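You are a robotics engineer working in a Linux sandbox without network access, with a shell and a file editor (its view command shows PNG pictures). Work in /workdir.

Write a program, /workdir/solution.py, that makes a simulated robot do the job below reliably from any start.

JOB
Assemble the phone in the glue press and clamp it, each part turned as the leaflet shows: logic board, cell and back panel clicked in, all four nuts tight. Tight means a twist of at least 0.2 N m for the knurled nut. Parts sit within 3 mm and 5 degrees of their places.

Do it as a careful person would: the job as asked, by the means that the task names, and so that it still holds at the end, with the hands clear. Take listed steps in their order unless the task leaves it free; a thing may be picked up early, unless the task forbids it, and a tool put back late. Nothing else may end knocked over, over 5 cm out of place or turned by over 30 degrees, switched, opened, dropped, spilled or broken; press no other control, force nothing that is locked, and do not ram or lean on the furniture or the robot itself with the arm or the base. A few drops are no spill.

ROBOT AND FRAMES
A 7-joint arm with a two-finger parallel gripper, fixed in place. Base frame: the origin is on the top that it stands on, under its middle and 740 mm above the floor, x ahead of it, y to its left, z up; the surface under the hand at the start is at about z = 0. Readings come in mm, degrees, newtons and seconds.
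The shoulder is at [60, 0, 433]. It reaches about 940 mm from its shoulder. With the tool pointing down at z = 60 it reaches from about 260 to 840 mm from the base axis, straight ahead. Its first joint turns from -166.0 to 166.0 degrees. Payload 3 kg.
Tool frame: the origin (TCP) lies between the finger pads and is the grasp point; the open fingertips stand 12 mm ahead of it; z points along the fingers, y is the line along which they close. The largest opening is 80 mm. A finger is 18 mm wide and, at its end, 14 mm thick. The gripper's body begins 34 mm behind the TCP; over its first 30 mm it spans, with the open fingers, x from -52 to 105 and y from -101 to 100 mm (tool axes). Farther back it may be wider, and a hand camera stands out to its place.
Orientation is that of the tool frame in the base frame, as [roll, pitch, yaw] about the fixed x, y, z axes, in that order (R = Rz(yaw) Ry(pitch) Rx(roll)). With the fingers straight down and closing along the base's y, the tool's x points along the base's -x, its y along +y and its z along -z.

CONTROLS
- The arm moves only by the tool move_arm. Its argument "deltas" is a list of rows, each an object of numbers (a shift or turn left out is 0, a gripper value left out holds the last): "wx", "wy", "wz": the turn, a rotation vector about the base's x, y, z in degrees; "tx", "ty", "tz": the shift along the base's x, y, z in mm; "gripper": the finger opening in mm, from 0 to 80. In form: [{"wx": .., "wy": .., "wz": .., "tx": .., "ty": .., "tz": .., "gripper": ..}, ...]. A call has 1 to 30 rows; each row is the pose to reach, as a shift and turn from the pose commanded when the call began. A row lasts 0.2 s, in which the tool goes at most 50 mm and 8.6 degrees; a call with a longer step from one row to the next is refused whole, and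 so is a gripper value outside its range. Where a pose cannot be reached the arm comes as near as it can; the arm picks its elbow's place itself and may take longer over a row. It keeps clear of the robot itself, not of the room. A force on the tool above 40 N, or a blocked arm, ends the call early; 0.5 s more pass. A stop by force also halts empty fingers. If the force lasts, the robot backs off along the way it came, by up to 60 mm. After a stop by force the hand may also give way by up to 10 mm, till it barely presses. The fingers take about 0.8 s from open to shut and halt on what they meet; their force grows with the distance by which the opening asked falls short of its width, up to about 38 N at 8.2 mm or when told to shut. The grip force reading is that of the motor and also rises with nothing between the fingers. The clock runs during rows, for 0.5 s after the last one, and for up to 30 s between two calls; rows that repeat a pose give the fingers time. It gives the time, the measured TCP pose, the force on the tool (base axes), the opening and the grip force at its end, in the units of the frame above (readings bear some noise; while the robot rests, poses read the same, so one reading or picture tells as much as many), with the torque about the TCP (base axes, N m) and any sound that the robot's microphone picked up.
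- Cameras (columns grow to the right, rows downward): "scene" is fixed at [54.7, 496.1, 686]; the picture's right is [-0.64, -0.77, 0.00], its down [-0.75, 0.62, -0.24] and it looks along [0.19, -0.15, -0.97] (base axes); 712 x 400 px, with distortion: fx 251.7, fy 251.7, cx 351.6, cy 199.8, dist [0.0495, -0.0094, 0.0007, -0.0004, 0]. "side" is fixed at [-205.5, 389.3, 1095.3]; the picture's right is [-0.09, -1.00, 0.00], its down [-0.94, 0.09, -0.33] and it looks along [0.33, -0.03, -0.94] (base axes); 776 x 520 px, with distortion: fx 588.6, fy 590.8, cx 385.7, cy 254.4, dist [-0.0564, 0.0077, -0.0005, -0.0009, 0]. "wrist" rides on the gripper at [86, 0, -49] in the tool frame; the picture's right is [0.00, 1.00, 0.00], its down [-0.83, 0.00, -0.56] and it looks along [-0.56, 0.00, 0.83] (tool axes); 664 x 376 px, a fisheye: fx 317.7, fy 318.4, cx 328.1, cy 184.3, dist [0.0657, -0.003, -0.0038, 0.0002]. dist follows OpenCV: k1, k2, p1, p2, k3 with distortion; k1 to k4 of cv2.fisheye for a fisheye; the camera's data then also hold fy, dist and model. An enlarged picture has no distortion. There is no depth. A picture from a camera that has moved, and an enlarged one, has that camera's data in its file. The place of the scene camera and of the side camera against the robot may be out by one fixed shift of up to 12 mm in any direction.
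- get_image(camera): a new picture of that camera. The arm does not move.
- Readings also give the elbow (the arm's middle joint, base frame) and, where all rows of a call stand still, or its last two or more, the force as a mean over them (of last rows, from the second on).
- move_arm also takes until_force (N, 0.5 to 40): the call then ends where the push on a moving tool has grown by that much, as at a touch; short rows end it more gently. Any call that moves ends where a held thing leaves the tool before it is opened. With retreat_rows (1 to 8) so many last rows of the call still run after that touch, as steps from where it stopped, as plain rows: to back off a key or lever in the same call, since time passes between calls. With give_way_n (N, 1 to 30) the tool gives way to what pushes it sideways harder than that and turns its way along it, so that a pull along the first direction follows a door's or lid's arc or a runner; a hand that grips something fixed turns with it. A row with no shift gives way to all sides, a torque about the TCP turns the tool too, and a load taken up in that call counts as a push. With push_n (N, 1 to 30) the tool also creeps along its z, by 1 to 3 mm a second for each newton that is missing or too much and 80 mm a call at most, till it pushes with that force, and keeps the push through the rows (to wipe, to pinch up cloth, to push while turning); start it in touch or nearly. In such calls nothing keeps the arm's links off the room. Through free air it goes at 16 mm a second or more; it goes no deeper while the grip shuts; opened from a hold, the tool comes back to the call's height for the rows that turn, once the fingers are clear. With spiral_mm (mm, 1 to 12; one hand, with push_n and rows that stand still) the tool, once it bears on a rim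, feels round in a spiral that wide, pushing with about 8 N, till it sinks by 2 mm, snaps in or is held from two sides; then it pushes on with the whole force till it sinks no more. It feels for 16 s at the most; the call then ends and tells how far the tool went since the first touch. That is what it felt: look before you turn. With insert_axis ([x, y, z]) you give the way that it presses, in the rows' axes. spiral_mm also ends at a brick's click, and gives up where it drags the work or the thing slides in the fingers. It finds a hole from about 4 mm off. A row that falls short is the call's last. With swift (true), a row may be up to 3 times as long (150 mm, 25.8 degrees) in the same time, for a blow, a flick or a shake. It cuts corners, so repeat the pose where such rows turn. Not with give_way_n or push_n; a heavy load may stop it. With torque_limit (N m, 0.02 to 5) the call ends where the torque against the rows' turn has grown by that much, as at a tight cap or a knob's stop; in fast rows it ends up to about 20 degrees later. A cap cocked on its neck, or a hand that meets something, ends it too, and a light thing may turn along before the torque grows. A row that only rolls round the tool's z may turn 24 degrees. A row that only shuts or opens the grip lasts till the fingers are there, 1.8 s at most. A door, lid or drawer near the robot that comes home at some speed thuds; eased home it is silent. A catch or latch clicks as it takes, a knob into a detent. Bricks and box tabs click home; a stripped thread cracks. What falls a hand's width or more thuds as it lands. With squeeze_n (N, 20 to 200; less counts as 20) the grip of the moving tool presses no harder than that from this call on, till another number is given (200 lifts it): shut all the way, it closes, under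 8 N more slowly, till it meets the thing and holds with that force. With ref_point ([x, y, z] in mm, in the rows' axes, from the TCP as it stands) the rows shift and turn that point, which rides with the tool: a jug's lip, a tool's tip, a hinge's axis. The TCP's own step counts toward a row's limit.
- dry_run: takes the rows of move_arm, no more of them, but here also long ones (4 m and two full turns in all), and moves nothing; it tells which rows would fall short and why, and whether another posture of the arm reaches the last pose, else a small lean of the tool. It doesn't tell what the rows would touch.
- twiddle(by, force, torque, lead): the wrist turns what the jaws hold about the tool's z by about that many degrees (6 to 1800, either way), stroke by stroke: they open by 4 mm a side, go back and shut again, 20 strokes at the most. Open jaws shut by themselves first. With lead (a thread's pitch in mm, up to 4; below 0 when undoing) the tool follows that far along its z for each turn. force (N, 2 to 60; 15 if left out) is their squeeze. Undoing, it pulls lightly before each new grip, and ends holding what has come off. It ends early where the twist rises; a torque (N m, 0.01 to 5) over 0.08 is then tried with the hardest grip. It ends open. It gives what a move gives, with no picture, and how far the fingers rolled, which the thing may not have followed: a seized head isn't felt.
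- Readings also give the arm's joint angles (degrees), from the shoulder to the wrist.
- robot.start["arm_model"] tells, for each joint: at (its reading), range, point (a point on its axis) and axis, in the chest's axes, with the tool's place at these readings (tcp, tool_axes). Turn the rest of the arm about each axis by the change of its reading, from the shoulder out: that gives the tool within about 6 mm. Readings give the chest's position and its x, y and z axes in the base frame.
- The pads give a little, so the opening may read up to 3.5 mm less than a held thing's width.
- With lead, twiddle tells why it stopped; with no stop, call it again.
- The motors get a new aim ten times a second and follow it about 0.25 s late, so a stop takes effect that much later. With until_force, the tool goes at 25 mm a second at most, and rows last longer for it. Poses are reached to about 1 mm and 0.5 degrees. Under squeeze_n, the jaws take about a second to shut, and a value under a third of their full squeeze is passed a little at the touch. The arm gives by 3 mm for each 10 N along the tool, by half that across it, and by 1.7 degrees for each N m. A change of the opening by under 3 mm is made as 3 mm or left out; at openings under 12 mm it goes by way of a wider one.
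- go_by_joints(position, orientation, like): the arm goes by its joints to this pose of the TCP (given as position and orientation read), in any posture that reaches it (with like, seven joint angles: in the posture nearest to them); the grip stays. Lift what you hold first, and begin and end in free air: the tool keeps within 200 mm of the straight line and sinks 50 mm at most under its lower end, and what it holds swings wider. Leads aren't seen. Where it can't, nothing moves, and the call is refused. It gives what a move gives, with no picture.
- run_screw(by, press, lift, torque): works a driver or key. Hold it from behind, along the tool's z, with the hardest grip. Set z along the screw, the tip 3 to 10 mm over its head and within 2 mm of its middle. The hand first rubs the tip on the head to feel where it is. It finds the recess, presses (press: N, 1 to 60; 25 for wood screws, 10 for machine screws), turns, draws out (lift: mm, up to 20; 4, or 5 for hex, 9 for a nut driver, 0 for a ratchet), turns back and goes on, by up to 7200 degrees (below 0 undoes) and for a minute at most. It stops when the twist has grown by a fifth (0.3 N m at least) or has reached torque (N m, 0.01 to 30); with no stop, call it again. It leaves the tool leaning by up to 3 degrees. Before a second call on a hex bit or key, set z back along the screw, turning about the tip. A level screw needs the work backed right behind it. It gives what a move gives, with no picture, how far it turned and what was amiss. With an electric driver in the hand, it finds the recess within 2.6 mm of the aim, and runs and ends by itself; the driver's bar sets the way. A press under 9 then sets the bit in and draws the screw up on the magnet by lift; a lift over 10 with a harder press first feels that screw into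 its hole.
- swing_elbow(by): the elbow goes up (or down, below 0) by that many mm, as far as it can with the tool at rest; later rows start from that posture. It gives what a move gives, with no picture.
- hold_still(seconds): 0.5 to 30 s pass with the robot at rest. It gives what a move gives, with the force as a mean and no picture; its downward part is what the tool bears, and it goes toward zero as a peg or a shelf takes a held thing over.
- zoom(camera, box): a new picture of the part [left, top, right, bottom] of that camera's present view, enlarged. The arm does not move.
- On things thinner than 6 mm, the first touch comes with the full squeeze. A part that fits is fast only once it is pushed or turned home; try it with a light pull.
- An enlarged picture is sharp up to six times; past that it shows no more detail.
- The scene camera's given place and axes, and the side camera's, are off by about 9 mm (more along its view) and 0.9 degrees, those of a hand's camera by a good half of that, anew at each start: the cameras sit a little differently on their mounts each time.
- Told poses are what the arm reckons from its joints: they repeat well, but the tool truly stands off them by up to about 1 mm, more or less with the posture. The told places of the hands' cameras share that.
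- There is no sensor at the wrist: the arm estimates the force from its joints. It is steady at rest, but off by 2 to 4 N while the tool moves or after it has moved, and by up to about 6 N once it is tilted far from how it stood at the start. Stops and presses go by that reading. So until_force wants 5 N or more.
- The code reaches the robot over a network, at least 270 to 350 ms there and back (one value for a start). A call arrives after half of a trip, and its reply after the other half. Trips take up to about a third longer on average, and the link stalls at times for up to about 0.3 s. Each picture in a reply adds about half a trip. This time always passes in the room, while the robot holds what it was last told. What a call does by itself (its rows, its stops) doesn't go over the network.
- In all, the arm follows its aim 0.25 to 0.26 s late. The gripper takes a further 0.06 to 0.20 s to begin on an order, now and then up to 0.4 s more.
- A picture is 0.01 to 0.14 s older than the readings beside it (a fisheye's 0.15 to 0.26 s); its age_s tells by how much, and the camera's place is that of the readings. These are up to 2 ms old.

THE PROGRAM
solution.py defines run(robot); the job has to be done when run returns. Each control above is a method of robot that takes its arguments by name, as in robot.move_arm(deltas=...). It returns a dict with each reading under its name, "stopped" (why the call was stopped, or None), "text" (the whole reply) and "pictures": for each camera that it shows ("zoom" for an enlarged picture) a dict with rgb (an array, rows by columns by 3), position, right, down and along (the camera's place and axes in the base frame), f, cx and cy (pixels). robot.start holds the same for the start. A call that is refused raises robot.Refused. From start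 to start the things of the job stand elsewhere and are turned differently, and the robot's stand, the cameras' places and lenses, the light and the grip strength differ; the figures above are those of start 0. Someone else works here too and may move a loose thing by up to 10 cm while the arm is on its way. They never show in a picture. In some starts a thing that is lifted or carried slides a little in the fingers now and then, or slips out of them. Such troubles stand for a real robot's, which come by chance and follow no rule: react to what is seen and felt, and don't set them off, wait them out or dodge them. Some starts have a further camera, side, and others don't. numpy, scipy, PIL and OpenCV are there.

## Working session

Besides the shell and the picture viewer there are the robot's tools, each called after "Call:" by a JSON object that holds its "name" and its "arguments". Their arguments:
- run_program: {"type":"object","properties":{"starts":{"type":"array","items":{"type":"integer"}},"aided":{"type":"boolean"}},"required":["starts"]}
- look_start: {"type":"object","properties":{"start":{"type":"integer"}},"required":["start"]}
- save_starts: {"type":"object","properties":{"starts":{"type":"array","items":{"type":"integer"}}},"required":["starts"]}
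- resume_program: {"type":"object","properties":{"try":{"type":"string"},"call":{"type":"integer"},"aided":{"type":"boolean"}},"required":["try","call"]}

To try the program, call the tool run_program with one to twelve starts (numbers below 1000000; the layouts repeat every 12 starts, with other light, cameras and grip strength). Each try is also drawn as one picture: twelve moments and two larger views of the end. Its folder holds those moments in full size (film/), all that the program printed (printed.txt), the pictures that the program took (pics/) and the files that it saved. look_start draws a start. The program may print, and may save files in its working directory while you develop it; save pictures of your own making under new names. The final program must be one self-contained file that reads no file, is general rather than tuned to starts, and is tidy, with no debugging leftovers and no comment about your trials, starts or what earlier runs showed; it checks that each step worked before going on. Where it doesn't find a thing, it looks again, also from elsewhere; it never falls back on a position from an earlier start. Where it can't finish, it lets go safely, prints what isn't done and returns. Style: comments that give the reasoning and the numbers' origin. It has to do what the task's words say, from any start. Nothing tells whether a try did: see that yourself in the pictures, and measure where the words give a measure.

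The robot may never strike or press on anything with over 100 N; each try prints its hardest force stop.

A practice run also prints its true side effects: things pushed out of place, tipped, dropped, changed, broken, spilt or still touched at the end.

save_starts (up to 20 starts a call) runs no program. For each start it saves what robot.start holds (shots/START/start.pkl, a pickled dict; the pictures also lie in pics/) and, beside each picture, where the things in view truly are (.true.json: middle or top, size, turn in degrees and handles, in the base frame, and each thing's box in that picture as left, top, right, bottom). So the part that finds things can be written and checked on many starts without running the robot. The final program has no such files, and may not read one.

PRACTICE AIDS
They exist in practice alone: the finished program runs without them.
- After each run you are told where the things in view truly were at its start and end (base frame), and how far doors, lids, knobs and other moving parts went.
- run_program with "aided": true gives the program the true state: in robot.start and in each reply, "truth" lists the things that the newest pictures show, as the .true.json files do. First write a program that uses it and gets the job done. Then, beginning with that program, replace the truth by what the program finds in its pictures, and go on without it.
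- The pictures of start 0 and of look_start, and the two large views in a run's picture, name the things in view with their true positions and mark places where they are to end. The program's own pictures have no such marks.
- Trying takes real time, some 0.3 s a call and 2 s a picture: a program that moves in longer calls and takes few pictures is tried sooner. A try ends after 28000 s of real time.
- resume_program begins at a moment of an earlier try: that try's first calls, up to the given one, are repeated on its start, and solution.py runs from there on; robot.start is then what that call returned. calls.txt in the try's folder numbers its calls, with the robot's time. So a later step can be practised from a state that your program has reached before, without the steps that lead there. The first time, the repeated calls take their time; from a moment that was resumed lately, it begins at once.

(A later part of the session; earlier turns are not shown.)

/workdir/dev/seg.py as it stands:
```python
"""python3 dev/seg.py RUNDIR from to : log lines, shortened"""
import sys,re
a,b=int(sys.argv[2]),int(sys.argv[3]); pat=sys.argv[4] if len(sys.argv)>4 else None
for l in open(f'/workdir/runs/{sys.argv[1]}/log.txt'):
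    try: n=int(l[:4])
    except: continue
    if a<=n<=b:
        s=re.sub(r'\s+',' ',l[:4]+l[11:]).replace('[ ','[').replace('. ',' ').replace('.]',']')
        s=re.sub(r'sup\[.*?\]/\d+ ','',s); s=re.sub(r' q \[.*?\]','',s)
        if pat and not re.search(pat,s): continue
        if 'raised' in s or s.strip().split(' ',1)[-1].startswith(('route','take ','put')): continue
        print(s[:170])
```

```bash
cd /workdir && wc -l src/*.py && cat src/k_hands.py
```

```text
    77 src/a_geom.py
   234 src/b_shape.py
    78 src/c_fit.py
   186 src/d_things.py
   131 src/e_arm.py
   239 src/f_find.py
   130 src/f_stray.py
   197 src/g_room.py
   140 src/h_pilot.py
   287 src/i_plan.py
   255 src/j_scout.py
   344 src/k_hands.py
    90 src/l_job.py
  2388 total
# ----------------------------------------------------------------------------
# Taking, putting, pressing and turning.
# ----------------------------------------------------------------------------


def differ(a, b, mm, degrees):
    return norm(a[:3, 3] - b[:3, 3]) > mm or norm(turn_between(a, b)) > degrees


def tips_height(tool):
    return apply(tool, [(-9, 0, TIP), (9, 0, TIP)])[:, 2].min()


class Hands:
    def __init__(self, scout):
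        self.scout, self.pilot, self.arm, self.room = scout, scout.pilot, scout.arm, scout.room
        self.planner = Planner(self.room)
        self.width = 0.0        # of the held thing between the pads
        self.begin_step()

    def begin_step(self):
        self.latest = None      # the way last tried
        self.chanced = False    # whether the thing has once been left where it fell
        self.fumbles = 0        # how often the fingers have failed to take it where it lies
        self.planner.failed = []

    def hover(self, way):
        if way.tool is None:
            raise Trouble("the hand has no room there")
        self.latest = way
        goal = shifted(way.tool, way.back)
        if not self.pilot.travel(goal, self.room.chain.solve([goal], way.joints)[0][0]):
            raise Trouble("no free route was found")

    def peek(self, way, point, field):
        """A list with a picture from beside the way's hover pose, if there is room for one."""
        there = self.pilot.go_to_peek(point, shifted(way.tool, way.back), way.joints)
        return [self.pilot.look(point, field)] if there else []

    def holds(self):
        return abs(self.arm.gap - (self.width - 1)) < 2.5       # the pads give by about 1 mm

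    def check_hold(self):
        if not self.holds():
            raise Trouble("it is no longer in the fingers")

    def take(self, thing, seat):
        """Pick the thing up; if it can be done, in such a way that it can be put in the seat."""
        field, views, goal = 2.4 * thing.kind.radius + 40, [], self.room.press @ seat
        for _ in range(5):
            way, self.width = self.planner.way_to_take(thing, goal)
            if way.tool is None:
                way, self.width = self.planner.way_to_take(thing)
            if way.tool is None and len(views) > 1 or self.fumbles >= (2 if thing.stray else 4):
                self.drag(thing)
                raise Trouble("it had to be dragged clear")
            planned = thing.place
            if way.tool is None:
                views = self.scout.views_of(thing.middle, 200, field)
            else:
                self.arm.grip(self.width + OPEN_TO_TAKE)
                if len(views) < 2:
                    views += self.peek(way, thing.middle, field)
                    if self.scout.measure(thing, views) and differ(planned, thing.place, 6, 10):
                        continue
                self.hover(way)
                views.append(self.pilot.look(thing.middle, field))
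            if not self.scout.measure(thing, views[-3:]):
                # It may have been moved between the pictures.
                views, planned = views[-1:], np.eye(4)
                if not self.scout.measure(thing, views):
                    self.scout.miss(thing)
                    raise Trouble("it is not where it was seen")
            if self.fell_home(thing, seat):
                return
            if self.latest is way and not differ(planned, thing.place, 6, 10):
                way = self.planner.taker(thing, self.width)(0, thing.place @ inv(planned) @ way.tool, way.joints)
                if way.tool is not None:
                    return self.grasp(thing, way)
        self.fumble(thing, "no way was found to take it")

    def fumble(self, thing, why):
        self.fumbles += 1
        if thing.stray:         # it may have toppled
            self.scout.miss(thing)
        raise Trouble(why)

    def fell_home(self, thing, seat):
        """Take a thing that has fallen into its seat, or all but, as put there; but once only."""
        kind, off = thing.kind, inv(self.room.press @ seat) @ thing.place
        near = (norm(off[:2, 3]) < 4 and abs(off[2, 3]) < 5 and tilt_of(off) < 35
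                and abs(wrap(yaw_of(off), kind.period or 1)) < 8)
        if near and not self.chanced:
            thing.place, thing.seat, self.chanced = self.room.press @ seat, seat, True
        return thing.seat is not None

    def grasp(self, thing, way):
        arm, back = self.arm, unit(way.back)
        arm.move(shifted(way.tool, 30 * back), step=15, rest=0)
        if not arm.feel(shifted(way.tool, 5 * back), 4) and not arm.settle(way.tool, back, 0.6):
            if thing.stray and tips_height(way.tool) < thing.kind.lowest(thing.place) + 2.5 and thing.kind.top < 4.4:
                arm.feel(shifted(arm.aim, -1.5 * UP), 0.5)      # a thin thing is only caught right at the floor
        if norm(arm.tcp[:3, 3] - way.tool[:3, 3]) > 2:
            arm.move(shifted(way.tool, way.back), step=10)
            self.fumble(thing, "the fingers met something beside it")
        arm.grip(0)
        if not self.holds():
            arm.grip(self.width + OPEN_TO_TAKE)
            arm.move(shifted(way.tool, way.back), step=10)
            self.fumble(thing, "the fingers did not shut on it")
        self.pilot.held, self.pilot.hold, self.fumbles = thing, inv(arm.tcp) @ thing.place, 0
        arm.move(shifted(arm.aim, way.back), step=10)
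        self.check_hold()

    def drag(self, thing):
        """With the fingertips on it, draw a thing that can't be taken to where it can. It is then to be found anew."""
        points = apply(thing.place, thing.kind.skin)
        top = points[np.linalg.norm((points - thing.middle)[:, :2], axis=1) < 9, 2].max()
        spot, leeway = pose(*thing.middle[:2], top, yaw_of(thing.place)), np.full(2, min(10, thing.kind.radius))
        for shift in self.planner.drags(thing)[:24:3]:
            way = self.planner.way_to_touch(spot, thing, leeway, shift)
            if way.tool is not None:
                self.slide(way, shift, 3)
                thing.place = shifted(thing.place, shift)
                break
        self.scout.miss(thing)
        self.planner.failed, self.latest, self.fumbles = [], None, 0

    def release(self, way, place, seat=None):
        thing, self.pilot.held = self.pilot.held, None
        thing.place, thing.seat = place, seat
        self.arm.grip(self.width + OPEN_TO_LEAVE)
        self.arm.move(shifted(self.arm.aim, way.back), step=10)

    def put(self, seat):
        """Put the held thing in its seat. False if that can't be done the way it is held."""
        arm, pilot, room, thing = self.arm, self.pilot, self.room, self.pilot.held
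        inside = seat[2, 3] == FLOOR
        mouth = RIM if inside else STUD_TOP if thing.kind in (SLEEVE, BAR, NUT) else GUIDE_TOP
        views, jams = [], 0
        for _ in range(8):
            self.check_hold()
            way = self.planner.way_to_put(thing, pilot.hold, self.width, room.press @ seat)
            if way.tool is None:
                return False
            spot, hold = apply(room.press, seat[:3, 3] * (0.7, 0.7, 1)), pilot.hold
            planned = inv(room.press) @ way.tool @ hold
            views = views or self.peek(way, spot, 170)
            self.hover(way)
            self.check_hold()
            if not self.scout.measure_hold():
                return False
            if differ(hold, pilot.hold, 3, 5):
                continue
            if not self.scout.measure_press(views + [pilot.look(spot, 170)], inside):
                self.scout.find_press_again()
                views = []
                continue
            # After a jam, aim a little aside, by turns to all sides.
            tool = shifted(room.press @ planned @ inv(pilot.hold), pose(yaw=137 * jams)[:3, 0] * 0.3 * max(0, jams - 1))
            above = max(0, mouth + 1.5 - seat[2, 3] - way.drop)
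            if not arm.feel(shifted(tool, UP * (above + 3)), 5) and not arm.settle(shifted(tool, UP * above), UP, 0.3):
                if above:
                    arm.feel(shifted(arm.aim, -UP * (above + (not way.drop))), 2)
            self.check_hold()
            # A part that clicks rests up to 2.7 mm high till then. A nut beside its stud hangs on it 2.9 mm high.
            if arm.tcp[2, 3] - tool[2, 3] < (3.5 if thing.kind in CLICK_FITS else 2):
                self.release(way, room.press @ seat, seat)
                return True
            jams += 1
            arm.move(shifted(tool, way.back), step=10)
        return False

    def set_aside(self, goal=None):
        """Put the held thing down, where it lay or on a bare spot, so that it can be taken anew for the goal."""
        thing, hold = self.pilot.held, self.pilot.hold
        origin = thing.place
        if least_tip(thing.kind, inv(hold)[None])[0] > 12:
            return self.tip_over()
        for place in self.places_aside(thing):
            way = self.planner.way_to_put(thing, hold, self.width, place)
            thing.place, thing.stray = place, thing.stray or place is not origin
            useful = way.cost < 14 and (goal is None or self.planner.way_to_take(thing, goal)[0].cost < 18)
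            thing.place = origin
            if useful and self.set_down(way):
                return
        self.tip_over()

    def tip_over(self):
        """Set the held thing down as nearly the right way up as the hand can; it is to be found anew as it falls."""
        thing = self.pilot.held
        for spot in self.scout.bare_spots(thing):
            way = self.planner.way_to_tip(thing, self.pilot.hold, self.width, spot)
            if way.tool is not None and self.set_down(way):
                return self.scout.miss(thing)
        raise Trouble("no place was found to put it down")

    def set_down(self, way):
        """Lower the held thing by feel, for a bare spot may be on a tray, and let go. False if nothing bears it."""
        self.hover(way)
        borne = (self.arm.feel(shifted(way.tool, UP * (TRAY_TOP + 4)), 5)
                 or self.arm.feel(shifted(way.tool, -UP * 5 * (not way.drop)), 1.5) or way.drop > 0)
        if borne:
            self.release(way, shifted(self.arm.tcp @ self.pilot.hold, -UP * way.drop))
        else:
            self.lift_off(way)
        return borne

    def places_aside(self, thing):
        """The thing's rails, if it came from there; then bare spots, with it facing the arm as the press does."""
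        def bearing(point):
            return np.degrees(np.arctan2(*(point - self.room.chain.shoulder)[1::-1]))

        if not thing.stray:
            yield thing.place
        for spot in self.scout.bare_spots(thing):
            yaw = yaw_of(self.room.press) + bearing(spot) - bearing(self.room.press[:3, 3])
            yield from (pose(*spot, yaw + turn) for turn in ((0, 45, -45) if thing.kind.period else (0,)))

    def let_go(self):
        """Lower the held thing till it touches, wherever that is, and let go."""
        self.arm.feel(shifted(self.arm.aim, -UP * self.arm.aim[2, 3]), 4)
        self.release(Way(0, None, None, 60 * UP, 0), self.arm.tcp @ self.pilot.hold)

    def inspect(self, thing, views):
        """How the thing lies against its seat, as a pose in the press's axes. One that is far off counts as loose."""
        kind, seat, screen = thing.kind, self.room.press @ thing.seat, self.room.screen(thing)
        place, sure = better(*(judge(kind, seat @ pose(yaw=yaw), views, screen, (1.5, 1.5, 0.7, 2, 2, 3), 4)
                               for yaw in (0, 180)))
        if sure < 0.45 and len(views) > 1:
            place, sure = surest([(place, sure), examine(kind, seat, views, screen)])
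        off = inv(seat) @ place
        near = norm(off[:2, 3]) < 7 and tilt_of(off) < 40 and abs(wrap(yaw_of(off), kind.period or 1)) < 20
        return off if sure > 0.4 and near else None

    def look_into_press(self, thing):
        """Inspect the thing from two sides."""
        views = self.scout.views_of(thing.middle, 170, max(90, 2.4 * thing.kind.radius + 30))
        self.scout.measure_press(views, thing.seat[2, 3] == FLOOR)
        off = self.inspect(thing, views)
        if off is None:
            self.scout.miss(thing)
            raise Trouble("it does not lie in its seat")
        return off

    def way_onto(self, thing, height, drag=np.zeros(3)):
        """The way to set the shut fingertips on a built-in thing, which is to be that high in the press."""
        leeway = np.minimum(thing.kind.size[:2] / 2 + 2, 10) * (thing.kind in LOOSE_FITS) + 2
        return self.planner.way_to_touch(self.room.press @ pose(*thing.seat[:2, 3], height),
                                         None if thing.kind is CHASSIS else thing, leeway, drag)

    def touch(self, way):
        self.arm.grip(0)
        self.hover(way)
        if not self.arm.feel(shifted(way.tool, 5 * UP), 5):
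            self.arm.feel(shifted(way.tool, -6 * UP), 0.5)

    def slide(self, way, shift, step):
        """Draw along what the fingertips come down on: they grip it better than it grips what it lies on."""
        self.touch(way)
        start = self.arm.aim
        self.arm.move(start, start, shifted(start, shift), step=step, rest=2, push_n=4, until_force=20)
        self.arm.move(shifted(way.tool, (self.arm.aim - start)[:3, 3] * (1, 1, 0) + way.back), step=15)

    def lift_off(self, way):
        self.arm.move(shifted(way.tool, way.back), step=15)

    def stands_proud(self, thing):
        """Whether the fingertips find the thing higher than it would be in its seat."""
        top = FLOOR if thing.kind is CHASSIS else max(RIM, thing.seat[2, 3] + thing.kind.top)
        way = self.way_onto(thing, top + 2)
        self.touch(way)
        proud = tips_height(self.arm.tcp) - self.room.press[2, 3] - top
        self.lift_off(way)
        if thing.kind is CHASSIS and abs(proud) < 2:
            self.scout.tie_heights(proud)
            return False
        return proud > (0.8 if thing.kind in LOOSE_FITS else 1.5)       # a rib is 2.3 mm high

    def clicks(self, thing):
        """Press the thing home, no harder than it takes. True if it clicks, or is found to be down already."""
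        arm, snaps, top = self.arm, self.arm.snaps, thing.seat[2, 3] + thing.kind.top
        way = self.way_onto(thing, top - 0.3)
        self.touch(way)
        for force in (12, 19, 27, 35):
            if arm.snaps == snaps:
                # The arm gives by 0.3 mm for each newton.
                arm.move(shifted(arm.aim, -UP * (0.3 * force + 5)), step=0.7, until_force=force)
        proud = tips_height(arm.tcp) - self.room.press[2, 3] - top
        self.lift_off(way)
        return arm.snaps > snaps or proud < 0.6         # it rests 1.4 mm high till it clicks

    def rub(self, thing, off, count):
        """Drag a thing that rests on a rib or a wall toward its seat, so that it falls in."""
        toward = -off[:3, 3] * (1, 1, 0)
        # If the pictures' way has failed twice, try all round.
        drag = self.room.press[:3, :3] @ (unit(toward) * (norm(toward) + 1) if count % 3 < 2 and norm(toward) > 0.3
                                          else 2 * pose(yaw=137 * count)[:3, 0])
        top = FLOOR if thing.kind is CHASSIS else max(RIM, thing.seat[2, 3] + thing.kind.top)
        self.slide(self.way_onto(thing, top + 2, drag), drag, 0.5)

    def make_fast(self, thing):
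        """See that the thing lies in its seat, and press it home if it is one that clicks."""
        kind = thing.kind
        off = self.inspect(thing, [self.pilot.look(thing.middle, 2.4 * kind.radius + 30)])
        for count in range(9):
            if off is None or count:
                off = self.look_into_press(thing)
            if kind in (SLEEVE, BAR, NUT):      # threaded on its stud, it can be nowhere else
                return
            if count:
                self.rub(thing, off, count - 1)
            if self.clicks(thing) if kind in CLICK_FITS else not self.stands_proud(thing):
                return
        self.scout.miss(thing)
        raise Trouble("it does not go home")

    def tighten(self, nut):
        """Turn the nut down, stroke by stroke, till three grips in a row meet the twist at once."""
        arm, gap = self.arm, NUT.size[0] + OPEN_TO_TAKE
        way, stroke = self.planner.way_to_turn(nut)
        arm.grip(gap)
        self.hover(way)
        if arm.feel(way.tool, 4):
            raise Trouble("the fingers met something beside the nut")
        before, stops, self.width = nut.turned, 0, NUT.size[0]
        while stops < (3 if nut.turned > 5.5 * 360 else 10):       # an early stop is likely to be noise
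            if nut.turned > before + 11 * 360:
                raise Trouble("the nut turns without getting tight")
            arm.grip(0)
            self.check_hold()
            # The thread's pitch is 1 mm. The reading is noisy, so the limit is well over the 0.2 N m asked;
            # but once the thread's 6.2 turns are used up, it must be one at which a weak grip does not slip.
            arm.move(*(shifted(tool, -UP * k * 7.5 / 360) for k, tool in enumerate(stroke) if k),
                     torque_limit=0.33 if nut.turned < 7.5 * 360 else 0.23)
            stopped, angle = "torque" in (arm.reply["stopped"] or ""), norm(turn_between(way.tool, arm.tcp))
            nut.turned += angle
            stops = 0 if not stopped else stops + 1 if angle < 40 else 1
            arm.grip(gap)
            arm.move(*stroke[:max(1, int(angle / 7.5)):3][::-1], turn=24, swift=True)
            if angle < 10 and not stopped:
                raise Trouble("the hand can't turn that way")
        nut.place = shifted(self.room.press @ nut.seat, -6.2 * UP)
        self.lift_off(way)
```

```bash
cd /workdir && cat src/j_scout.py src/l_job.py
```

```text
# ----------------------------------------------------------------------------
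# Finding out where everything is.
# ----------------------------------------------------------------------------


class Scout:
    def __init__(self, pilot):
        self.pilot, self.arm, self.room = pilot, pilot.arm, pilot.room
        self.last_seen = None   # the pose that a missing thing had
        self.overview = []      # the newest pictures of the whole table

    def press_from_above(self, spots):
        """A picture of the press and its pose in it, looked for round each spot in turn."""
        for spot in spots:
            if not self.pilot.go_to_see(spot, 440):
                continue
            for _, guess in search(PRESS, self.pilot.look(spot, 560), spot, 560, 0, 2):
                view = self.pilot.look(guess[:3, 3], 320)
                place, support = find_press(view, guess[:3, 3], 320)
                if support > 0.45:
                    # The arrow is the only light patch on the dark base.
                    ends = [apply(place, at_height(patch_points(rect(5, 8, x)), BASE_TOP)) for x in (-77, 77)]
                    light = [sample(view.rgb, view.project(end)).mean() for end in ends]
                    return view, place @ pose(yaw=180 * (light[1] > light[0]))
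        raise Trouble("the press was not found")

    def leaflet_from_above(self):
        """A picture of the leaflet and its pose. It is the one tall thing on the table."""
        press = self.room.press
        for x in (0, 100, -100):
            middle = apply(press, (x, 270, 135))
            if self.pilot.go_to_see(middle, 440, 15, cost=lambda tool: (inv(press) @ tool @ MOUNT)[1, 3] / 100):
                view = self.pilot.look(middle, 700)
                score, place = find_leaflet(view, press)
                if score > 0.4:
                    return view, place
        raise Trouble("the leaflet was not found")

    def calibrate_camera(self):
        """Look at the press from four sides: where it seems to move, the camera is off on its mount."""
        views, places, tried = [], [], []

        def sameness(tool):
            return max((tool[:2, 0] @ other[:2, 0] for other in tried), default=0) * 6

        for distance, slant in ((260, 15), (200, 15), (220, 30), (200, 15)) * 2:
            middle = apply(self.room.press, (0, 0, 20))
            if len(views) < 4 and self.pilot.go_to_see(middle, distance, slant, (0,), sameness):
                tried.append(self.arm.tcp)
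                view = self.pilot.look(middle, 230)
                place, support = find_press(view, middle, 260)
                if support > 0.78:
                    views.append(view)
                    places.append(place @ pose(yaw=180 * (place[:2, 0] @ self.room.press[:2, 0] < 0)))
                    self.arm.fix, press, _ = calibrate(views, places)
                    self.room.set_press(pose(*press[:3, 3], yaw_of(press)))
        if len(views) < 2:
            raise Trouble("the wrist camera does not show the press clearly")

    def survey(self, pictures):
        """Find the press, the leaflet and all the parts. The start's pictures only tell where to look first."""
        hints = sorted((hit for picture in pictures for hit in search(PRESS, View(picture), (300, 0), 1800, 0, 2)),
                       key=lambda hit: -hit[0])
        view, press = self.press_from_above([place[:3, 3] for _, place in hints[:3]] + [
            apply(pose(yaw=yaw), (450, 0, 0)) for yaw in (0, 40, -40, 80, -80, 120, -120)])
        self.arm.fix, press, _ = calibrate([view], [press])
        self.room.set_press(pose(*press[:2, 3], 0, yaw_of(press)))
        view, leaflet = self.leaflet_from_above()
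        self.room.set_leaflet(leaflet, 20)
        self.calibrate_camera()
        self.scan(0)
        view.camera = view.told @ self.arm.fix
        leaflet, support = fit(LEAFLET, leaflet, [view] + self.overview, (6, 6, 0.5, 0.2, 0.2, 1.5), self.room.stand)
        self.room.set_leaflet(leaflet, 4 if support > 0.6 else 10)
        for kind in KINDS:
            # Of the turns that look alike, take the one that is laid out as it is to be built in.
            self.room.things += [Thing(kind, kind.likest(place, self.room.press)) for place in self.take_stock(kind)]
        for shape, slots in TRAYS:
            self.find_tray(shape, slots)

    def find_tray(self, shape, slots):
        """Look for the tray under each of its three largest parts, for one of them may have been moved."""
        guesses = [pose(*thing.place[:2, 3], 0, yaw_of(thing.place)) @ pose(-x, -y)
                   for kind, x, y in slots[:3] for thing in self.room.of(kind)]
        place, support = surest([(None, 0)] + [
            fit(shape, guess, self.overview, (3, 3, 0.1, 0.02, 0.02, 1), self.room.screen(), 0, 1) for guess in guesses])
        if support > 0.35:
            self.room.trays.add(shape, pose(*place[:2, 3], 0, yaw_of(place)))

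    def scan(self, attempt):
        """Pictures of the table, which is 1300 x 830 mm with the press near its middle; each attempt from elsewhere."""
        columns = (-400, -200, 0, 200, 400) if attempt % 2 == 0 else (-500, -300, -100, 100, 300, 500)
        rows = (190, -80) if attempt % 2 == 0 else (260, 30, -200)
        self.overview = []
        for k, x in enumerate(columns):
            for y in rows[::(-1) ** k]:
                spot = apply(self.room.press, (x, y, 10))
                if self.pilot.go_to_see(spot, 330, 15 * min(attempt, 2), (15, 30)):
                    self.overview.append(self.pilot.look(spot, 430))

    def take_stock(self, kind):
        """The places of the things of a kind that the overview shows as laid out, and that are not yet known."""
        others = self.room.screen()

        def doubt(place):
            middle = apply(place, kind.middle)
            if any(norm((middle - thing.middle)[:2]) < 0.6 * min(kind.size[:2]) for thing in self.room.of(kind)):
                return 0
            # What seems to lie on the press, a block or another thing may be a detail of that.
            return 0.6 if TRAY_TOP + 1 < others.heights(middle[None])[0] < 100 else 1

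        return sightings(kind, self.overview, self.room.walls(), doubt)

    def miss(self, thing):
        self.room.things.remove(thing)
        self.last_seen = thing.place

    def seek(self, kind):
        """Find a missing thing: where it was, then farther and farther round there, then on the whole table."""
        room, last, self.last_seen, refuted = self.room, self.last_seen, None, []

        def is_at(point):
            if any(norm(point - other) < 12 for other in refuted):
                return False
            views = self.views_of(point, 200, 2.4 * kind.radius + 60)
            place, worth = self.locate(kind, point, views)
            if 0.05 < worth < 0.3:
                # It may lie just beyond the search's reach. Or its edges run along known ones: then a clean fit counts.
                place, worth = surest([(place, worth), self.locate(kind, apply(place, kind.middle), views)])
                worth += max(0, judge(kind, place, views, room.screen(), (1, 1, 1, 2, 2, 2), 2)[1] - 0.5)
            if worth > 0.3:
                room.things.append(Thing(kind, kind.likest(place, room.press if last is None else last), True))
            elif worth < 0.15:
                refuted.append(point)
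            return worth > 0.3

        if last is not None:
            near = apply(last, kind.middle)
            near[2] = min(near[2], room.screen().heights(near[None])[0] + 12, STUD_TOP)
            if is_at(near):
                return
            for field in (240, 330, 440):
                if any(map(is_at, self.leads(kind, self.views_of(np.r_[near[:2], 10], field + 20, field)))):
                    return
        for attempt in range(3):
            self.scan(attempt)
            if (any(is_at(apply(place, kind.middle)) for place in self.take_stock(kind))
                    or any(map(is_at, self.leads(kind, self.overview)))):
                return
        raise Trouble(f"no {kind.name} was found")

    def locate(self, kind, point, views, *without):
        views = [view for view in views if view.inside(view.project(point), 10)]
        if not views:
            return None, 0
        return locate(kind, point, 20 + kind.radius / 4, views,
                      self.room.screen(*without), self.room.known(*without))

    def leads(self, kind, views):
        """The few points at which wide pictures most likely show a missing thing."""
        known, points, found = self.room.known(), [], []
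        for _, point in sorted((hit for view in views for hit in suspects(kind, view, known, RAIL_TOP)),
                               key=lambda hit: -hit[0]):
            if len(points) < 4 + 2 * len(views) and all(norm(point - other) > 12 for other in points):
                points.append(point)
                found.append(self.locate(kind, point, views))
        return [apply(place, kind.middle) for place, worth in sorted(found, key=lambda f: -f[1])[:4] if worth > 0.08]

    def views_of(self, point, distance, field):
        """Pictures of the point along two lines of sight, with little turning of the hand."""
        views = []

        def cost(tool):
            sight = unit((tool @ MOUNT)[:3, 3] - point)
            return (norm(turn_between(tool, self.arm.tcp)) / 20 + self.pilot.dice.random() / 2
                    + 4 * any(unit(view.eye - point) @ sight > 0.93 for view in views))

        for slant in (15, 30):
            if self.pilot.go_to_see(point, distance, slant, cost=cost):
                views.append(self.pilot.look(point, field))
        return views

    def measure(self, thing, views):
        """Update a loose thing's pose from close pictures. False if they, or the newest, do not show it."""
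        kind, screen = thing.kind, self.room.screen(thing)
        newest, views = views[-1:], showing(views, thing.summit, screen)
        if not views:
            return False
        best = (judge(kind, thing.place, views, screen, (2, 2, 2, 4, 4, 4), 4) if thing.stray else
                examine(kind, thing.place, views, screen, 0.7 if kind.period else 0.83))
        # A right pose is mostly surer than 0.8. Lettering, glare or two long edges can trap the fit at a wrong one.
        if best[1] < 0.82 and not thing.stray:
            for _, guess in search(kind, views[-1], thing.middle, 2 * kind.radius + 40, kind.level, 2):
                best = better(best, examine(kind, guess, views, screen, 0), 0.04)
        if best[1] < 0.7 and len(views) > 1:
            guess, worth = self.locate(kind, thing.middle, views, thing)
            if worth > 0.3:
                best = better(best, judge(kind, kind.likest(guess, thing.place), views, screen, (1, 1, 1, 2, 2, 2), 2))
        flat = kind.levelled(best[0])
        if norm(turn_between(flat, best[0])) < 3:
            # It lies flat, so at one of the known levels.
            levels = np.r_[self.room.press[2, 3] + np.r_[0, TRAY_TOP, RAIL_TOP], screen.heights(apply(flat, kind.skin))]
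            rises, own = levels - kind.lowest(flat), np.abs(flat[2, :3])
            best = better(judge(kind, shifted(flat, UP * rises[np.abs(rises).argmin()]), views, screen,
                                np.r_[2 - 1.6 * own, 0.3 + 1.7 * own], 4), best)
        place, sure = best
        if sure < (0.33 if thing.stray else 0.45) or fit(kind.shape, place, newest, (0.3,) * 6, screen, 0)[1] < 0.35:
            return False
        thing.place = kind.likest(place, thing.place)
        return True

    def measure_press(self, views, inside):
        """Update the press's pose from close pictures, with `inside` by the chassis in it. False if unclear."""
        room = self.room
        chassis = room.of(CHASSIS)[0] if inside else None
        shape, seat = (CHASSIS.shape, chassis.seat) if inside else (PRESS.shape, np.eye(4))
        place, support = fit(shape, room.press @ seat, views, (1, 1, 0.5, 0.1, 0.1, 0.4),
                             room.screen(chassis or PRESS), 0.7, 4)
        if support > 0.45:
            room.set_press(pose(*(place @ inv(seat))[:3, 3], yaw_of(place)))
        return support > 0.45

    def find_press_again(self):
        _, place = self.press_from_above([self.room.press[:3, 3]])
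        self.room.set_press(pose(*place[:2, 3], self.room.press[2, 3], yaw_of(place)))

    def measure_hold(self):
        """Update how the held thing sits in the fingers."""
        pilot, kind = self.pilot, self.pilot.held.kind
        place = self.arm.tcp @ pilot.hold
        view = self.arm.look(apply(place, kind.middle), 2.4 * kind.radius + 16)
        place, sure = find_held(kind, place, self.arm.tcp @ twist((0, 0, TIP - 2)), view)
        if sure > 0.35:
            pilot.hold = kind.likest(inv(self.arm.tcp) @ place, pilot.hold)
        return sure > 0.35

    def tie_heights(self, rise):
        """The fingertips found the press that much higher than the pictures did: so is the camera, then."""
        self.arm.fix = twist(MOUNT[2, :3] * -rise) @ self.arm.fix
        self.room.set_press(shifted(self.room.press, UP * rise))

    def bare_spots(self, thing):
        """Spots on the table, well within its edges, with room for the thing and the hand; the best first."""
        room, radius, found = self.room, thing.kind.radius, []
        grid = apply(room.press, np.dstack(np.meshgrid(np.arange(-590, 590, 4), np.arange(-320, 400, 4), [0])))
        spots, bare = grid[::4, ::4].reshape(-1, 3), 4 * bareness(self.overview, grid)[::4, ::4].ravel()
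        reach = np.linalg.norm(spots[:, :2] - room.chain.shoulder[:2], axis=1)
        space = np.min([bare, room.screen(thing).distance(spots + 10 * UP, 200) - 20,
                        room.walls().distance(spots + 70 * UP, 200) - 70], axis=0) - radius
        costs = (np.abs(reach - 480) / 100 - np.minimum(space, 60) / 30
                 + np.linalg.norm(spots - self.arm.tcp[:3, 3], axis=1) / 300)
        for k in np.argsort(costs):
            if space[k] > 2 and 280 < reach[k] < 740 and all(norm(spots[k] - spot) > 55 for spot in found):
                found.append(spots[k])
        return found[:12]
# ----------------------------------------------------------------------------
# The job.
# ----------------------------------------------------------------------------


class Job:
    def __init__(self, robot):
        self.arm, self.room = Arm(robot), Room(robot.start)
        self.pilot = Pilot(self.arm, self.room)
        self.scout = Scout(self.pilot)
        self.hands = Hands(self.scout)
        self.to_do = [(f"{kind.name} in its place", self.build_in, kind, seat) for kind, seat in STEPS]
        # Tightening one nut may ease another, so the round is made twice.
        self.to_do += [("nut tight", self.tighten, seat) for kind, seat in STEPS if kind is NUT] * 2

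    def seated(self, seat):
        return next((thing for thing in self.room.things if thing.seat is seat), None)

    def build_in(self, kind, seat):
        room, hands = self.room, self.hands
        while not self.seated(seat):
            if not self.pilot.held:
                if len(room.of(kind)) < kind.count:
                    self.scout.seek(kind)
                # One that has fallen comes first, for it may lie on the seat.
                loose = [thing for thing in room.of(kind) if thing.seat is None]
                loose = [thing for thing in loose if thing.stray] or loose
                if len(loose) > 1:
                    loose.sort(key=lambda thing: hands.planner.way_to_take(thing, room.press @ seat)[0].cost)
                hands.take(loose[0], seat)
            elif not hands.put(seat):
                hands.set_aside(room.press @ seat)
                raise Trouble("it has to be taken another way")
        hands.make_fast(self.seated(seat))

    def tighten(self, seat):
        self.hands.tighten(self.seated(seat))

    def recover(self):
        """Get clear after a step has failed, and note a load that is gone."""
        arm, pilot = self.arm, self.pilot
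        if self.hands.latest:
            self.hands.planner.failed.append(self.hands.latest.tool)
        if pilot.held and not self.hands.holds():
            thing, pilot.held = pilot.held, None
            thing.place = arm.tcp @ pilot.hold
            self.scout.miss(thing)
        if not pilot.held and arm.gap > 3:
            arm.grip(min(80, arm.gap + OPEN_TO_LEAVE))
        arm.feel(shifted(arm.tcp, UP * max(0, CARRY + 30 - arm.tcp[2, 3])), 5, 15)

    def work(self):
        while self.to_do:
            name, step, *details = self.to_do[0]
            for attempt in range(16):
                try:
                    step(*details)
                    break
                except (Trouble, self.arm.robot.Refused) as trouble:
                    print(f"{name}: {trouble}")
                    self.recover()
            else:
                raise Trouble(f"gave up on: {name}")
            self.to_do.pop(0)
            self.hands.begin_step()

    def finish(self):
        """Let go of what is held, and take the hand up and away."""
        try:
            if self.pilot.held:
                self.hands.set_aside()
        except Trouble:
            self.hands.let_go()
        self.arm.move(shifted(self.arm.aim, UP * max(0, 180 - self.arm.aim[2, 3])), step=25)


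def run(robot):
    job = Job(robot)
    try:
        # The leaflet is 270 mm high, and the hand may start beside it.
        job.arm.move(shifted(job.arm.aim, UP * max(0, 380 - job.arm.aim[2, 3])))
        job.scout.survey(robot.start["pictures"].values())
        job.work()
    except (Trouble, robot.Refused) as trouble:
        print(trouble)
    try:
        job.finish()
    except (Trouble, robot.Refused) as trouble:
        print(trouble)
    print("Not done: " + ", ".join(step[0] for step in job.to_do) if job.to_do else "Done.")
```

```bash
cd /workdir && python3 dev/seg.py 033_start70 150 330 | cut -c1-200 | head -90; cat src/f_find.py | sed -n 1,140p
```

```text
 151 measure_hold -> True [151] [-1 0.32 0.84 0.19 -0.08 0.32] sure 0.00 
 152 measure_press -> True [149, 152] [450.26 -232.78 0.75 -179.47] sure 0.00 
 156 settle -> False [-0.1 -0.14 0.14] [-0.13 0.23 0.09] 
 156 release [0.15 0.17 7.65 0.13 -0.23 0.09] 
 159 inspect -> [159] [-0.79 -4.22 4.43 -4.05 0.4 0.28] sure 0.78 
 159 way_to_touch -> cost 0.0 lean 0 drop 0.0 [-35.2 20 37 -180 0 120 ] 
 163  move_arm along as the tool got [485.7 -253.2 35.7] [-1.6 -0.9 1 ] gap 0.00 
 164  move_arm along as the tool got [485.7 -253.3 35.7] [-1 0.5 1.9] gap 0.00 
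 164 touch -> 22.95 
 165 stands_proud -> False 
 165 == done buzzer in its place real 579 cpu 81 
 165 way_to_take -> cost 4.7 lean 0 drop 0.0 w 17.10 [-0 -0 14 180 0 -90] 
 168 measure -> True [168] [689.31 -170.05 17.07 -0.01 0.02 177.73] sure 0.90 
 170 measure -> True [168, 170] [689.89 -169.91 17.07 -0.67 0.08 177.79] sure 0.93 
 173 settle -> False [0.02 0.18 -0.07] [0.13 0.07 0.01] 
 175 grasp -> gap 16.10 17.10 36.80 
 175 way_to_put -> cost 4.7 lean 0 drop 11.7 
 179 measure_hold -> True [179] [-1.19 0.18 0.07 0.18 -0 0.09] sure 0.00 
 180 measure_press -> True [177, 180] [450.35 -232.22 0.31 -179.45] sure 0.00 
 186 settle -> False [0.07 -0.21 0.11] [0.09 -0.07 0.03] 
 186 release [-0.09 0.19 11.83 -0.09 0.07 0.03] 
 189 inspect -> [189] None sure 0.22 
 193 measure_press -> True [191, 193] [450.3 -231.81 0.45 -179.42] sure 0.00 
 193 inspect -> [191, 193] None sure 0.25 
 195 seek speaker [399.33 -215.83 18.45] 
 199 locate -> [197, 199] [399 -216 21] [403 -216 25] t1 merit 0.57 TRUE [402 -216 23] t0 y-176 [5s] 
 199 seek -> FOUND [403 -216 25] 1 TRUE [402 -216 23] t0 y-176 sure 0.00 [6s] 
 199 way_to_take -> NONE w 0 
 199 way_to_take -> NONE w 0 
 203 measure -> True [201, 203] [402.84 -216.42 21.74 -0.21 0.29 -175.38] sure 0.90 TRUE [402 -216 23] t0 y-176 
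 204 inspect -> [204] None sure 0.25 
 208 measure_press -> True [206, 208] [450.36 -231.61 0.4 -179.44] sure 0.00 
 208 inspect -> [206, 208] None sure 0.25 
 210 seek speaker [399.41 -215.6 18.4 ] 
 214 locate -> [212, 214] [399 -216 21] [403 -217 24] t1 merit 0.58 TRUE [402 -216 23] t0 y-176 [5s] 
 214 seek -> FOUND [403 -217 24] 1 TRUE [402 -216 23] t0 y-176 sure 0.00 [5s] 
 214 way_to_take -> NONE w 0 
 214 way_to_take -> NONE w 0 
 218 measure -> True [216, 218] [402.92 -216.61 21.41 -0.23 0.11 -175.52] sure 0.87 TRUE [402 -216 23] t0 y-176 
 218 way_to_take -> NONE w 0 
 218 way_to_take -> NONE w 0 
 218 drag 
 218 way_to_touch -> cost 1.3 lean 0 drop 0.0 [42.3 -15.8 37.5 180 0 123.9] 
 218 slide [38.96 -15.69 0 ] 
 222  move_arm along as the tool got [408 -215.9 37.7] [-0.8 0.5 1.2] gap 0.00 
 223 ! move_arm stopped in row 4: the force on the tool passed its limit at 40 N (the readings are from after the stop); the commanded pose is now the measured one [408.2
 223 touch -> 25.30 
 224  move_arm along as the tool got [408.3 -215.7 38.1] [-0.7 -0.5 0.6] gap 0.00 
 226 seek speaker [441.88 -232.3 21.41] 
 230 locate -> [228, 230] [442 -232 24] [418 -217 13] t36 merit -0.00 TRUE [401 -215 22] t10 y-180 [5s] 
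 234 leads [232, 234] 
 234 locate -> [232, 234] [398 -210 16] [401 -215 22] t12 merit 0.42 TRUE [401 -215 22] t10 y-180 [5s] 
 234 leads -> [[401.0, -215.0, 22.0]] [31s] 
 238 locate -> [236, 238] [401 -215 22] [401 -216 24] t1 merit 0.62 TRUE [401 -215 22] t10 y-180 [6s] 
 238 seek -> FOUND [401 -216 24] 1 TRUE [401 -215 22] t10 y-180 sure 0.00 [42s] 
 238 way_to_take -> NONE w 0 
 238 way_to_take -> NONE w 0 
 242 locate -> [240, 242] [401 -216 24] [401 -216 23] t9 merit 0.72 TRUE [401 -215 22] t10 y-180 [7s] 
 242 measure -> True [240, 242] [401.9 -215.71 20.48 -0.17 9.13 -179.18] sure 0.90 TRUE [401 -215 22] t10 y-180 [7s] 
 242 way_to_take -> NONE w 0 
 242 way_to_take -> NONE w 0 
 242 drag 
 242 way_to_touch -> cost 1.8 lean 0 drop 0.0 [43.6 -11.4 37.9 180 0 0.3] 
 242 slide [-6 -0.09 0 ] 
 246  move_arm along as the tool got [407.1 -220.6 37.8] [-0.9 -0.2 1 ] gap 0.00 
 247  move_arm along as the tool got [407 -220.5 37.7] [-0.9 -0.4 -0.3] gap 0.00 
 247 touch -> 25.27 
 248 ! move_arm stopped in row 4: the force on the tool passed its limit at 40 N (the readings are from after the stop); the commanded pose is now the measured one [408.1
 250 seek speaker [395.9 -215.79 20.48] 
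 254 locate -> [252, 254] [396 -216 23] [401 -215 23] t9 merit 0.88 TRUE [401 -215 22] t10 y180 [5s] 
 254 seek -> FOUND [401 -215 23] 9 TRUE [401 -215 22] t10 y180 sure 0.00 [5s] 
 254 way_to_take -> NONE w 0 
 254 way_to_take -> NONE w 0 
 258 measure -> True [256, 258] [401.41 -215.08 20.25 1.4 12.53 -179.72] sure 0.77 TRUE [401 -215 22] t10 y180 
 258 way_to_take -> NONE w 0 
 258 way_to_take -> NONE w 0 
 258 drag 
 258 way_to_touch -> cost 1.3 lean 0 drop 0.0 [44.3 -17 38.1 180 0 89.6] 
 258 slide [2.35 -5.52 0 ] 
 262  move_arm along as the tool got [406.5 -214.9 37.2] [-0.5 0.5 0.6] gap 0.00 
 263 ! move_arm stopped in row 11: the force on the tool passed its limit at 40 N (the readings are from after the stop); the commanded pose is now the measured one [405.
 264  move_arm along as the tool got [406 -214.8 35.2] [-1.9 -0.5 0.3] gap 0.00 
 264 touch -> 22.80 
 265 ! move_arm stopped in row 3: the force on the tool passed its limit at 40 N (the readings are from after the stop); the commanded pose is now the measured one [406.2
 267 seek speaker [403.76 -220.6 20.25] 
 271 locate -> [269, 271] [403 -221 22] [400 -216 23] t8 merit 0.42 TRUE [399 -215 20] t0 y-180 [7s] 
 271 seek -> FOUND [400 -216 23] 8 TRUE [399 -215 20] t0 y-180 sure 0.00 [7s] 
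 271 way_to_take -> NONE w 0 
 271 way_to_take -> NONE w 0 
 275 measure -> True [273, 275] [399.93 -216.32 21.69 -7.45 1.26 179.88] sure 0.72 TRUE [399 -215 20] t0 y-180 
# ----------------------------------------------------------------------------
# Searching a picture for a kind of thing.
# ----------------------------------------------------------------------------


def chroma(rgb):
    """Colours as complex numbers: the angle is the hue, the size the saturation."""
    r, g, b = np.moveaxis(np.asarray(rgb, np.float32), -1, 0)
    return (r - (g + b) / 2 + 0.866j * (g - b)) / (r + g + b + 40)


def likeness(seen, colour):
    """How well chromas fit a paint, 0 to 1. Glare pales a colour, and a cast shifts it by up to 0.05."""
    want = complex(chroma(colour))
    if abs(want) < 0.01:
        return np.exp(-np.abs(seen / 0.12) ** 2)
    turned = seen * abs(want) / want
    pale = np.maximum(0.55 * abs(want) - turned.real, 0) / (0.03 + 0.12 * abs(want))
    loud = np.maximum(turned.real - 2 * abs(want), 0) / 0.05
    return np.exp(-pale ** 2 - loud ** 2 - (turned.imag / (0.05 + 0.3 * np.abs(turned.real))) ** 2)


def patch_points(outline):
    low, high = outline.min(0), outline.max(0)
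    return np.stack(np.meshgrid(*np.linspace(low, high, 6).T), -1).reshape(-1, 2)


def paint_match(kind, place, views, screen):
    """How well the pictures show the thing's colours where it is thought to be."""
    facing = [unit(apply(inv(place), view.eye) - kind.middle)[2] for view in views]
    patches, worth = [(at_height(patch_points(outline), kind.top - 0.5), colour) for outline, colour in kind.paint], 1
    if max(facing) > 0.3:
        views = [view for view, share in zip(views, facing) if share > 0.3]
    else:
        # Its top is turned away. A plain underside says less than a top of several colours.
        worth = 1 if all(colour == kind.under for _, colour in patches) else 0.7
        patches = [((kind.skin - kind.middle) * 0.6 + kind.middle, kind.under)]
    marks = []
    for points, colour in patches:
        points, seen = apply(place, points), []
        for view in views:
            if (shown := view.shows(points, screen)).sum() > 8:
                rgb = sample(view.rgb, view.project(points[shown]))
                # A light paint reads 95 or more; the chassis's floor and the plate's foam some 50 or less.
                light = np.clip((rgb.mean(1) - 50) / 35, 0, 1) if colour in (BEIGE, SILVER) else 1
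                seen.append((likeness(chroma(rgb), colour) * light).mean())
        if seen:
            marks.append(min(seen) if colour == GREY else max(seen))        # glare can make any one view grey
    return worth * float(np.exp(np.log(np.array(marks) + 0.05).mean()) / 1.05) if marks else 0.5


def edge_field(tones):
    """Per pixel, the edge's doubled direction as a complex number whose size nears 1 for a clear edge."""
    gx, gy = (cv2.Sobel(tones, cv2.CV_32F, *order) / 8 for order in ((1, 0), (0, 1)))
    strength = (gx * gx + gy * gy).sum(2) + 0.02 ** 2
    field = np.dstack([(gx * gx - gy * gy).sum(2) / strength, 2 * (gx * gy).sum(2) / strength])
    return cv2.GaussianBlur(field, (0, 0), 0.7).view(np.complex64)[..., 0]


def agreement(view, field, points, directions):
    """How well the edge field bears out edges at these points, from -1 to 1."""
    uv, n = view.normals(points, directions)
    seen = sample(field.view(np.float32).reshape(*field.shape, 2), uv).view(np.complex64)[..., 0]
    return (seen * (n @ (1, -1j)) ** 2).real * view.inside(uv)


def from_above(view, middle, extent, height, cell):
    """The picture redrawn on a level square: the pixels' places, their tones, and which of them it shows."""
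    ticks = np.arange(-extent / 2, extent / 2, cell)
    grid = np.dstack(np.meshgrid(middle[0] + ticks, middle[1] + ticks, [height]))
    uv = view.project(grid)
    blur = round(max(0.6, 0.5 * cell * view.scale(np.r_[middle[:2], height])), 1)
    return grid, cv2.GaussianBlur(sample(view.tones(blur), uv), (0, 0), 0.5), view.inside(uv)


def peaks(score, apart, most, least):
    score = score.copy()
    for _ in range(most):
        row, column = np.unravel_index(score.argmax(), score.shape)
        if score[row, column] < least:
            return
        yield float(score[row, column]), (row, column)
        cv2.circle(score, (int(column), int(row)), int(apart), 0, -1)


def search(kind, view, middle, extent, level, most=4):
    """Scores and poses of likely upright things at about that level, in a square round the middle.

    The picture is redrawn in the plane of the thing's top, and where it has the thing's main
    colour it is matched with the thing's edges at every turn.
    """
    cell = np.clip(kind.radius / 20, 0.7, 4)        # mm to a pixel: each thing is drawn at about one size
    half = int(kind.radius / cell) + 2
    grid, tones, shown = from_above(view, middle, extent, level + kind.top, cell)
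    outline, colour = kind.paint[0]
    coloured = cv2.GaussianBlur(np.float32(likeness(chroma(np.exp(tones) - 40), colour) * shown), (0, 0), 0.8)
    coloured = cv2.dilate(coloured, np.ones((2 * int(norm(outline.mean(0)) / cell) + 3,) * 2, np.uint8))
    rows, columns = np.nonzero(coloured > 0.3)
    if not len(rows):
        return []
    crop = np.s_[max(rows.min() - half, 0):rows.max() + half, max(columns.min() - half, 0):columns.max() + half]
    grid, coloured, field = grid[crop], coloured[crop], edge_field(tones[crop]) * shown[crop]
    padded = [fft.next_fast_len(n + half) for n in field.shape]
    spectrum = fft.fft2(field, padded)
    points, along = kind.shape.seen(UP * 1e5, cell / 2)
    near = np.abs(points[:, 2] - kind.top) < (5.5 if kind is CHASSIS else 3)
    edges, along = points[near] @ (1, 1j, 0) / cell, along[near] @ (1, 1j, 0)
    normals = -along ** 2 / (np.abs(along) + 1e-9) / np.abs(along).sum()
    best, best_yaw = np.zeros(field.shape), np.zeros(field.shape)
    for yaw in np.arange(0, kind.period or 1, min(10, 130 / half)):     # the rim moves by 2.3 pixels a step
        turn = np.exp(1j * np.radians(yaw))
        kernel = np.zeros(padded, np.complex64)
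        np.add.at(kernel, (np.rint((edges * turn).imag).astype(int), np.rint((edges * turn).real).astype(int)),
                  normals * turn ** 2)
        score = fft.ifft2(spectrum * fft.fft2(kernel).conj()).real[:len(best), :best.shape[1]]
        best_yaw[score > best] = yaw
        best = np.maximum(best, score)
    return [(score, pose(*grid[at][:2], level, best_yaw[at]))
            for score, at in peaks(best * coloured, 0.6 * min(kind.size[:2]) / cell, most, 0.15)]


def find_leaflet(view, press):
    """The leaflet's pose, by its four edges, and how clear the faintest of them is. It faces the press's +y side."""
    field = edge_field(view.tones(2.5))
    share = np.linspace(-0.45, 0.45, 16)[:, None]
    middles = np.array([(0, 0, 0), (0, 0, 306), (-210, 0, 153), (210, 0, 153)], float)[:, None]
    along = np.array([(420, 0, 0), (420, 0, 0), (0, 0, 306), (0, 0, 306)], float)[:, None]
    shifts = np.dstack(np.meshgrid(np.arange(-160, 160, 4), np.arange(120, 300, 4), [0])).reshape(-1, 1, 1, 3)
    best = (0, None)
    for yaw in np.arange(-25, 25.1, 1.5):
        leaning = pose(yaw=yaw) @ SHEET
        points = apply(press, apply(leaning, middles + share * along) + shifts)
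        edges = agreement(view, field, points, unit(along) @ (press @ leaning)[:3, :3].T).mean(2)
        score = edges.mean(1) + edges.min(1)
        k = score.argmax()
        best = max(best, (score[k] / 2, press @ pose(*shifts[k, 0, 0], yaw)), key=lambda b: b[0])
    return best


def find_press(view, middle, extent):
```

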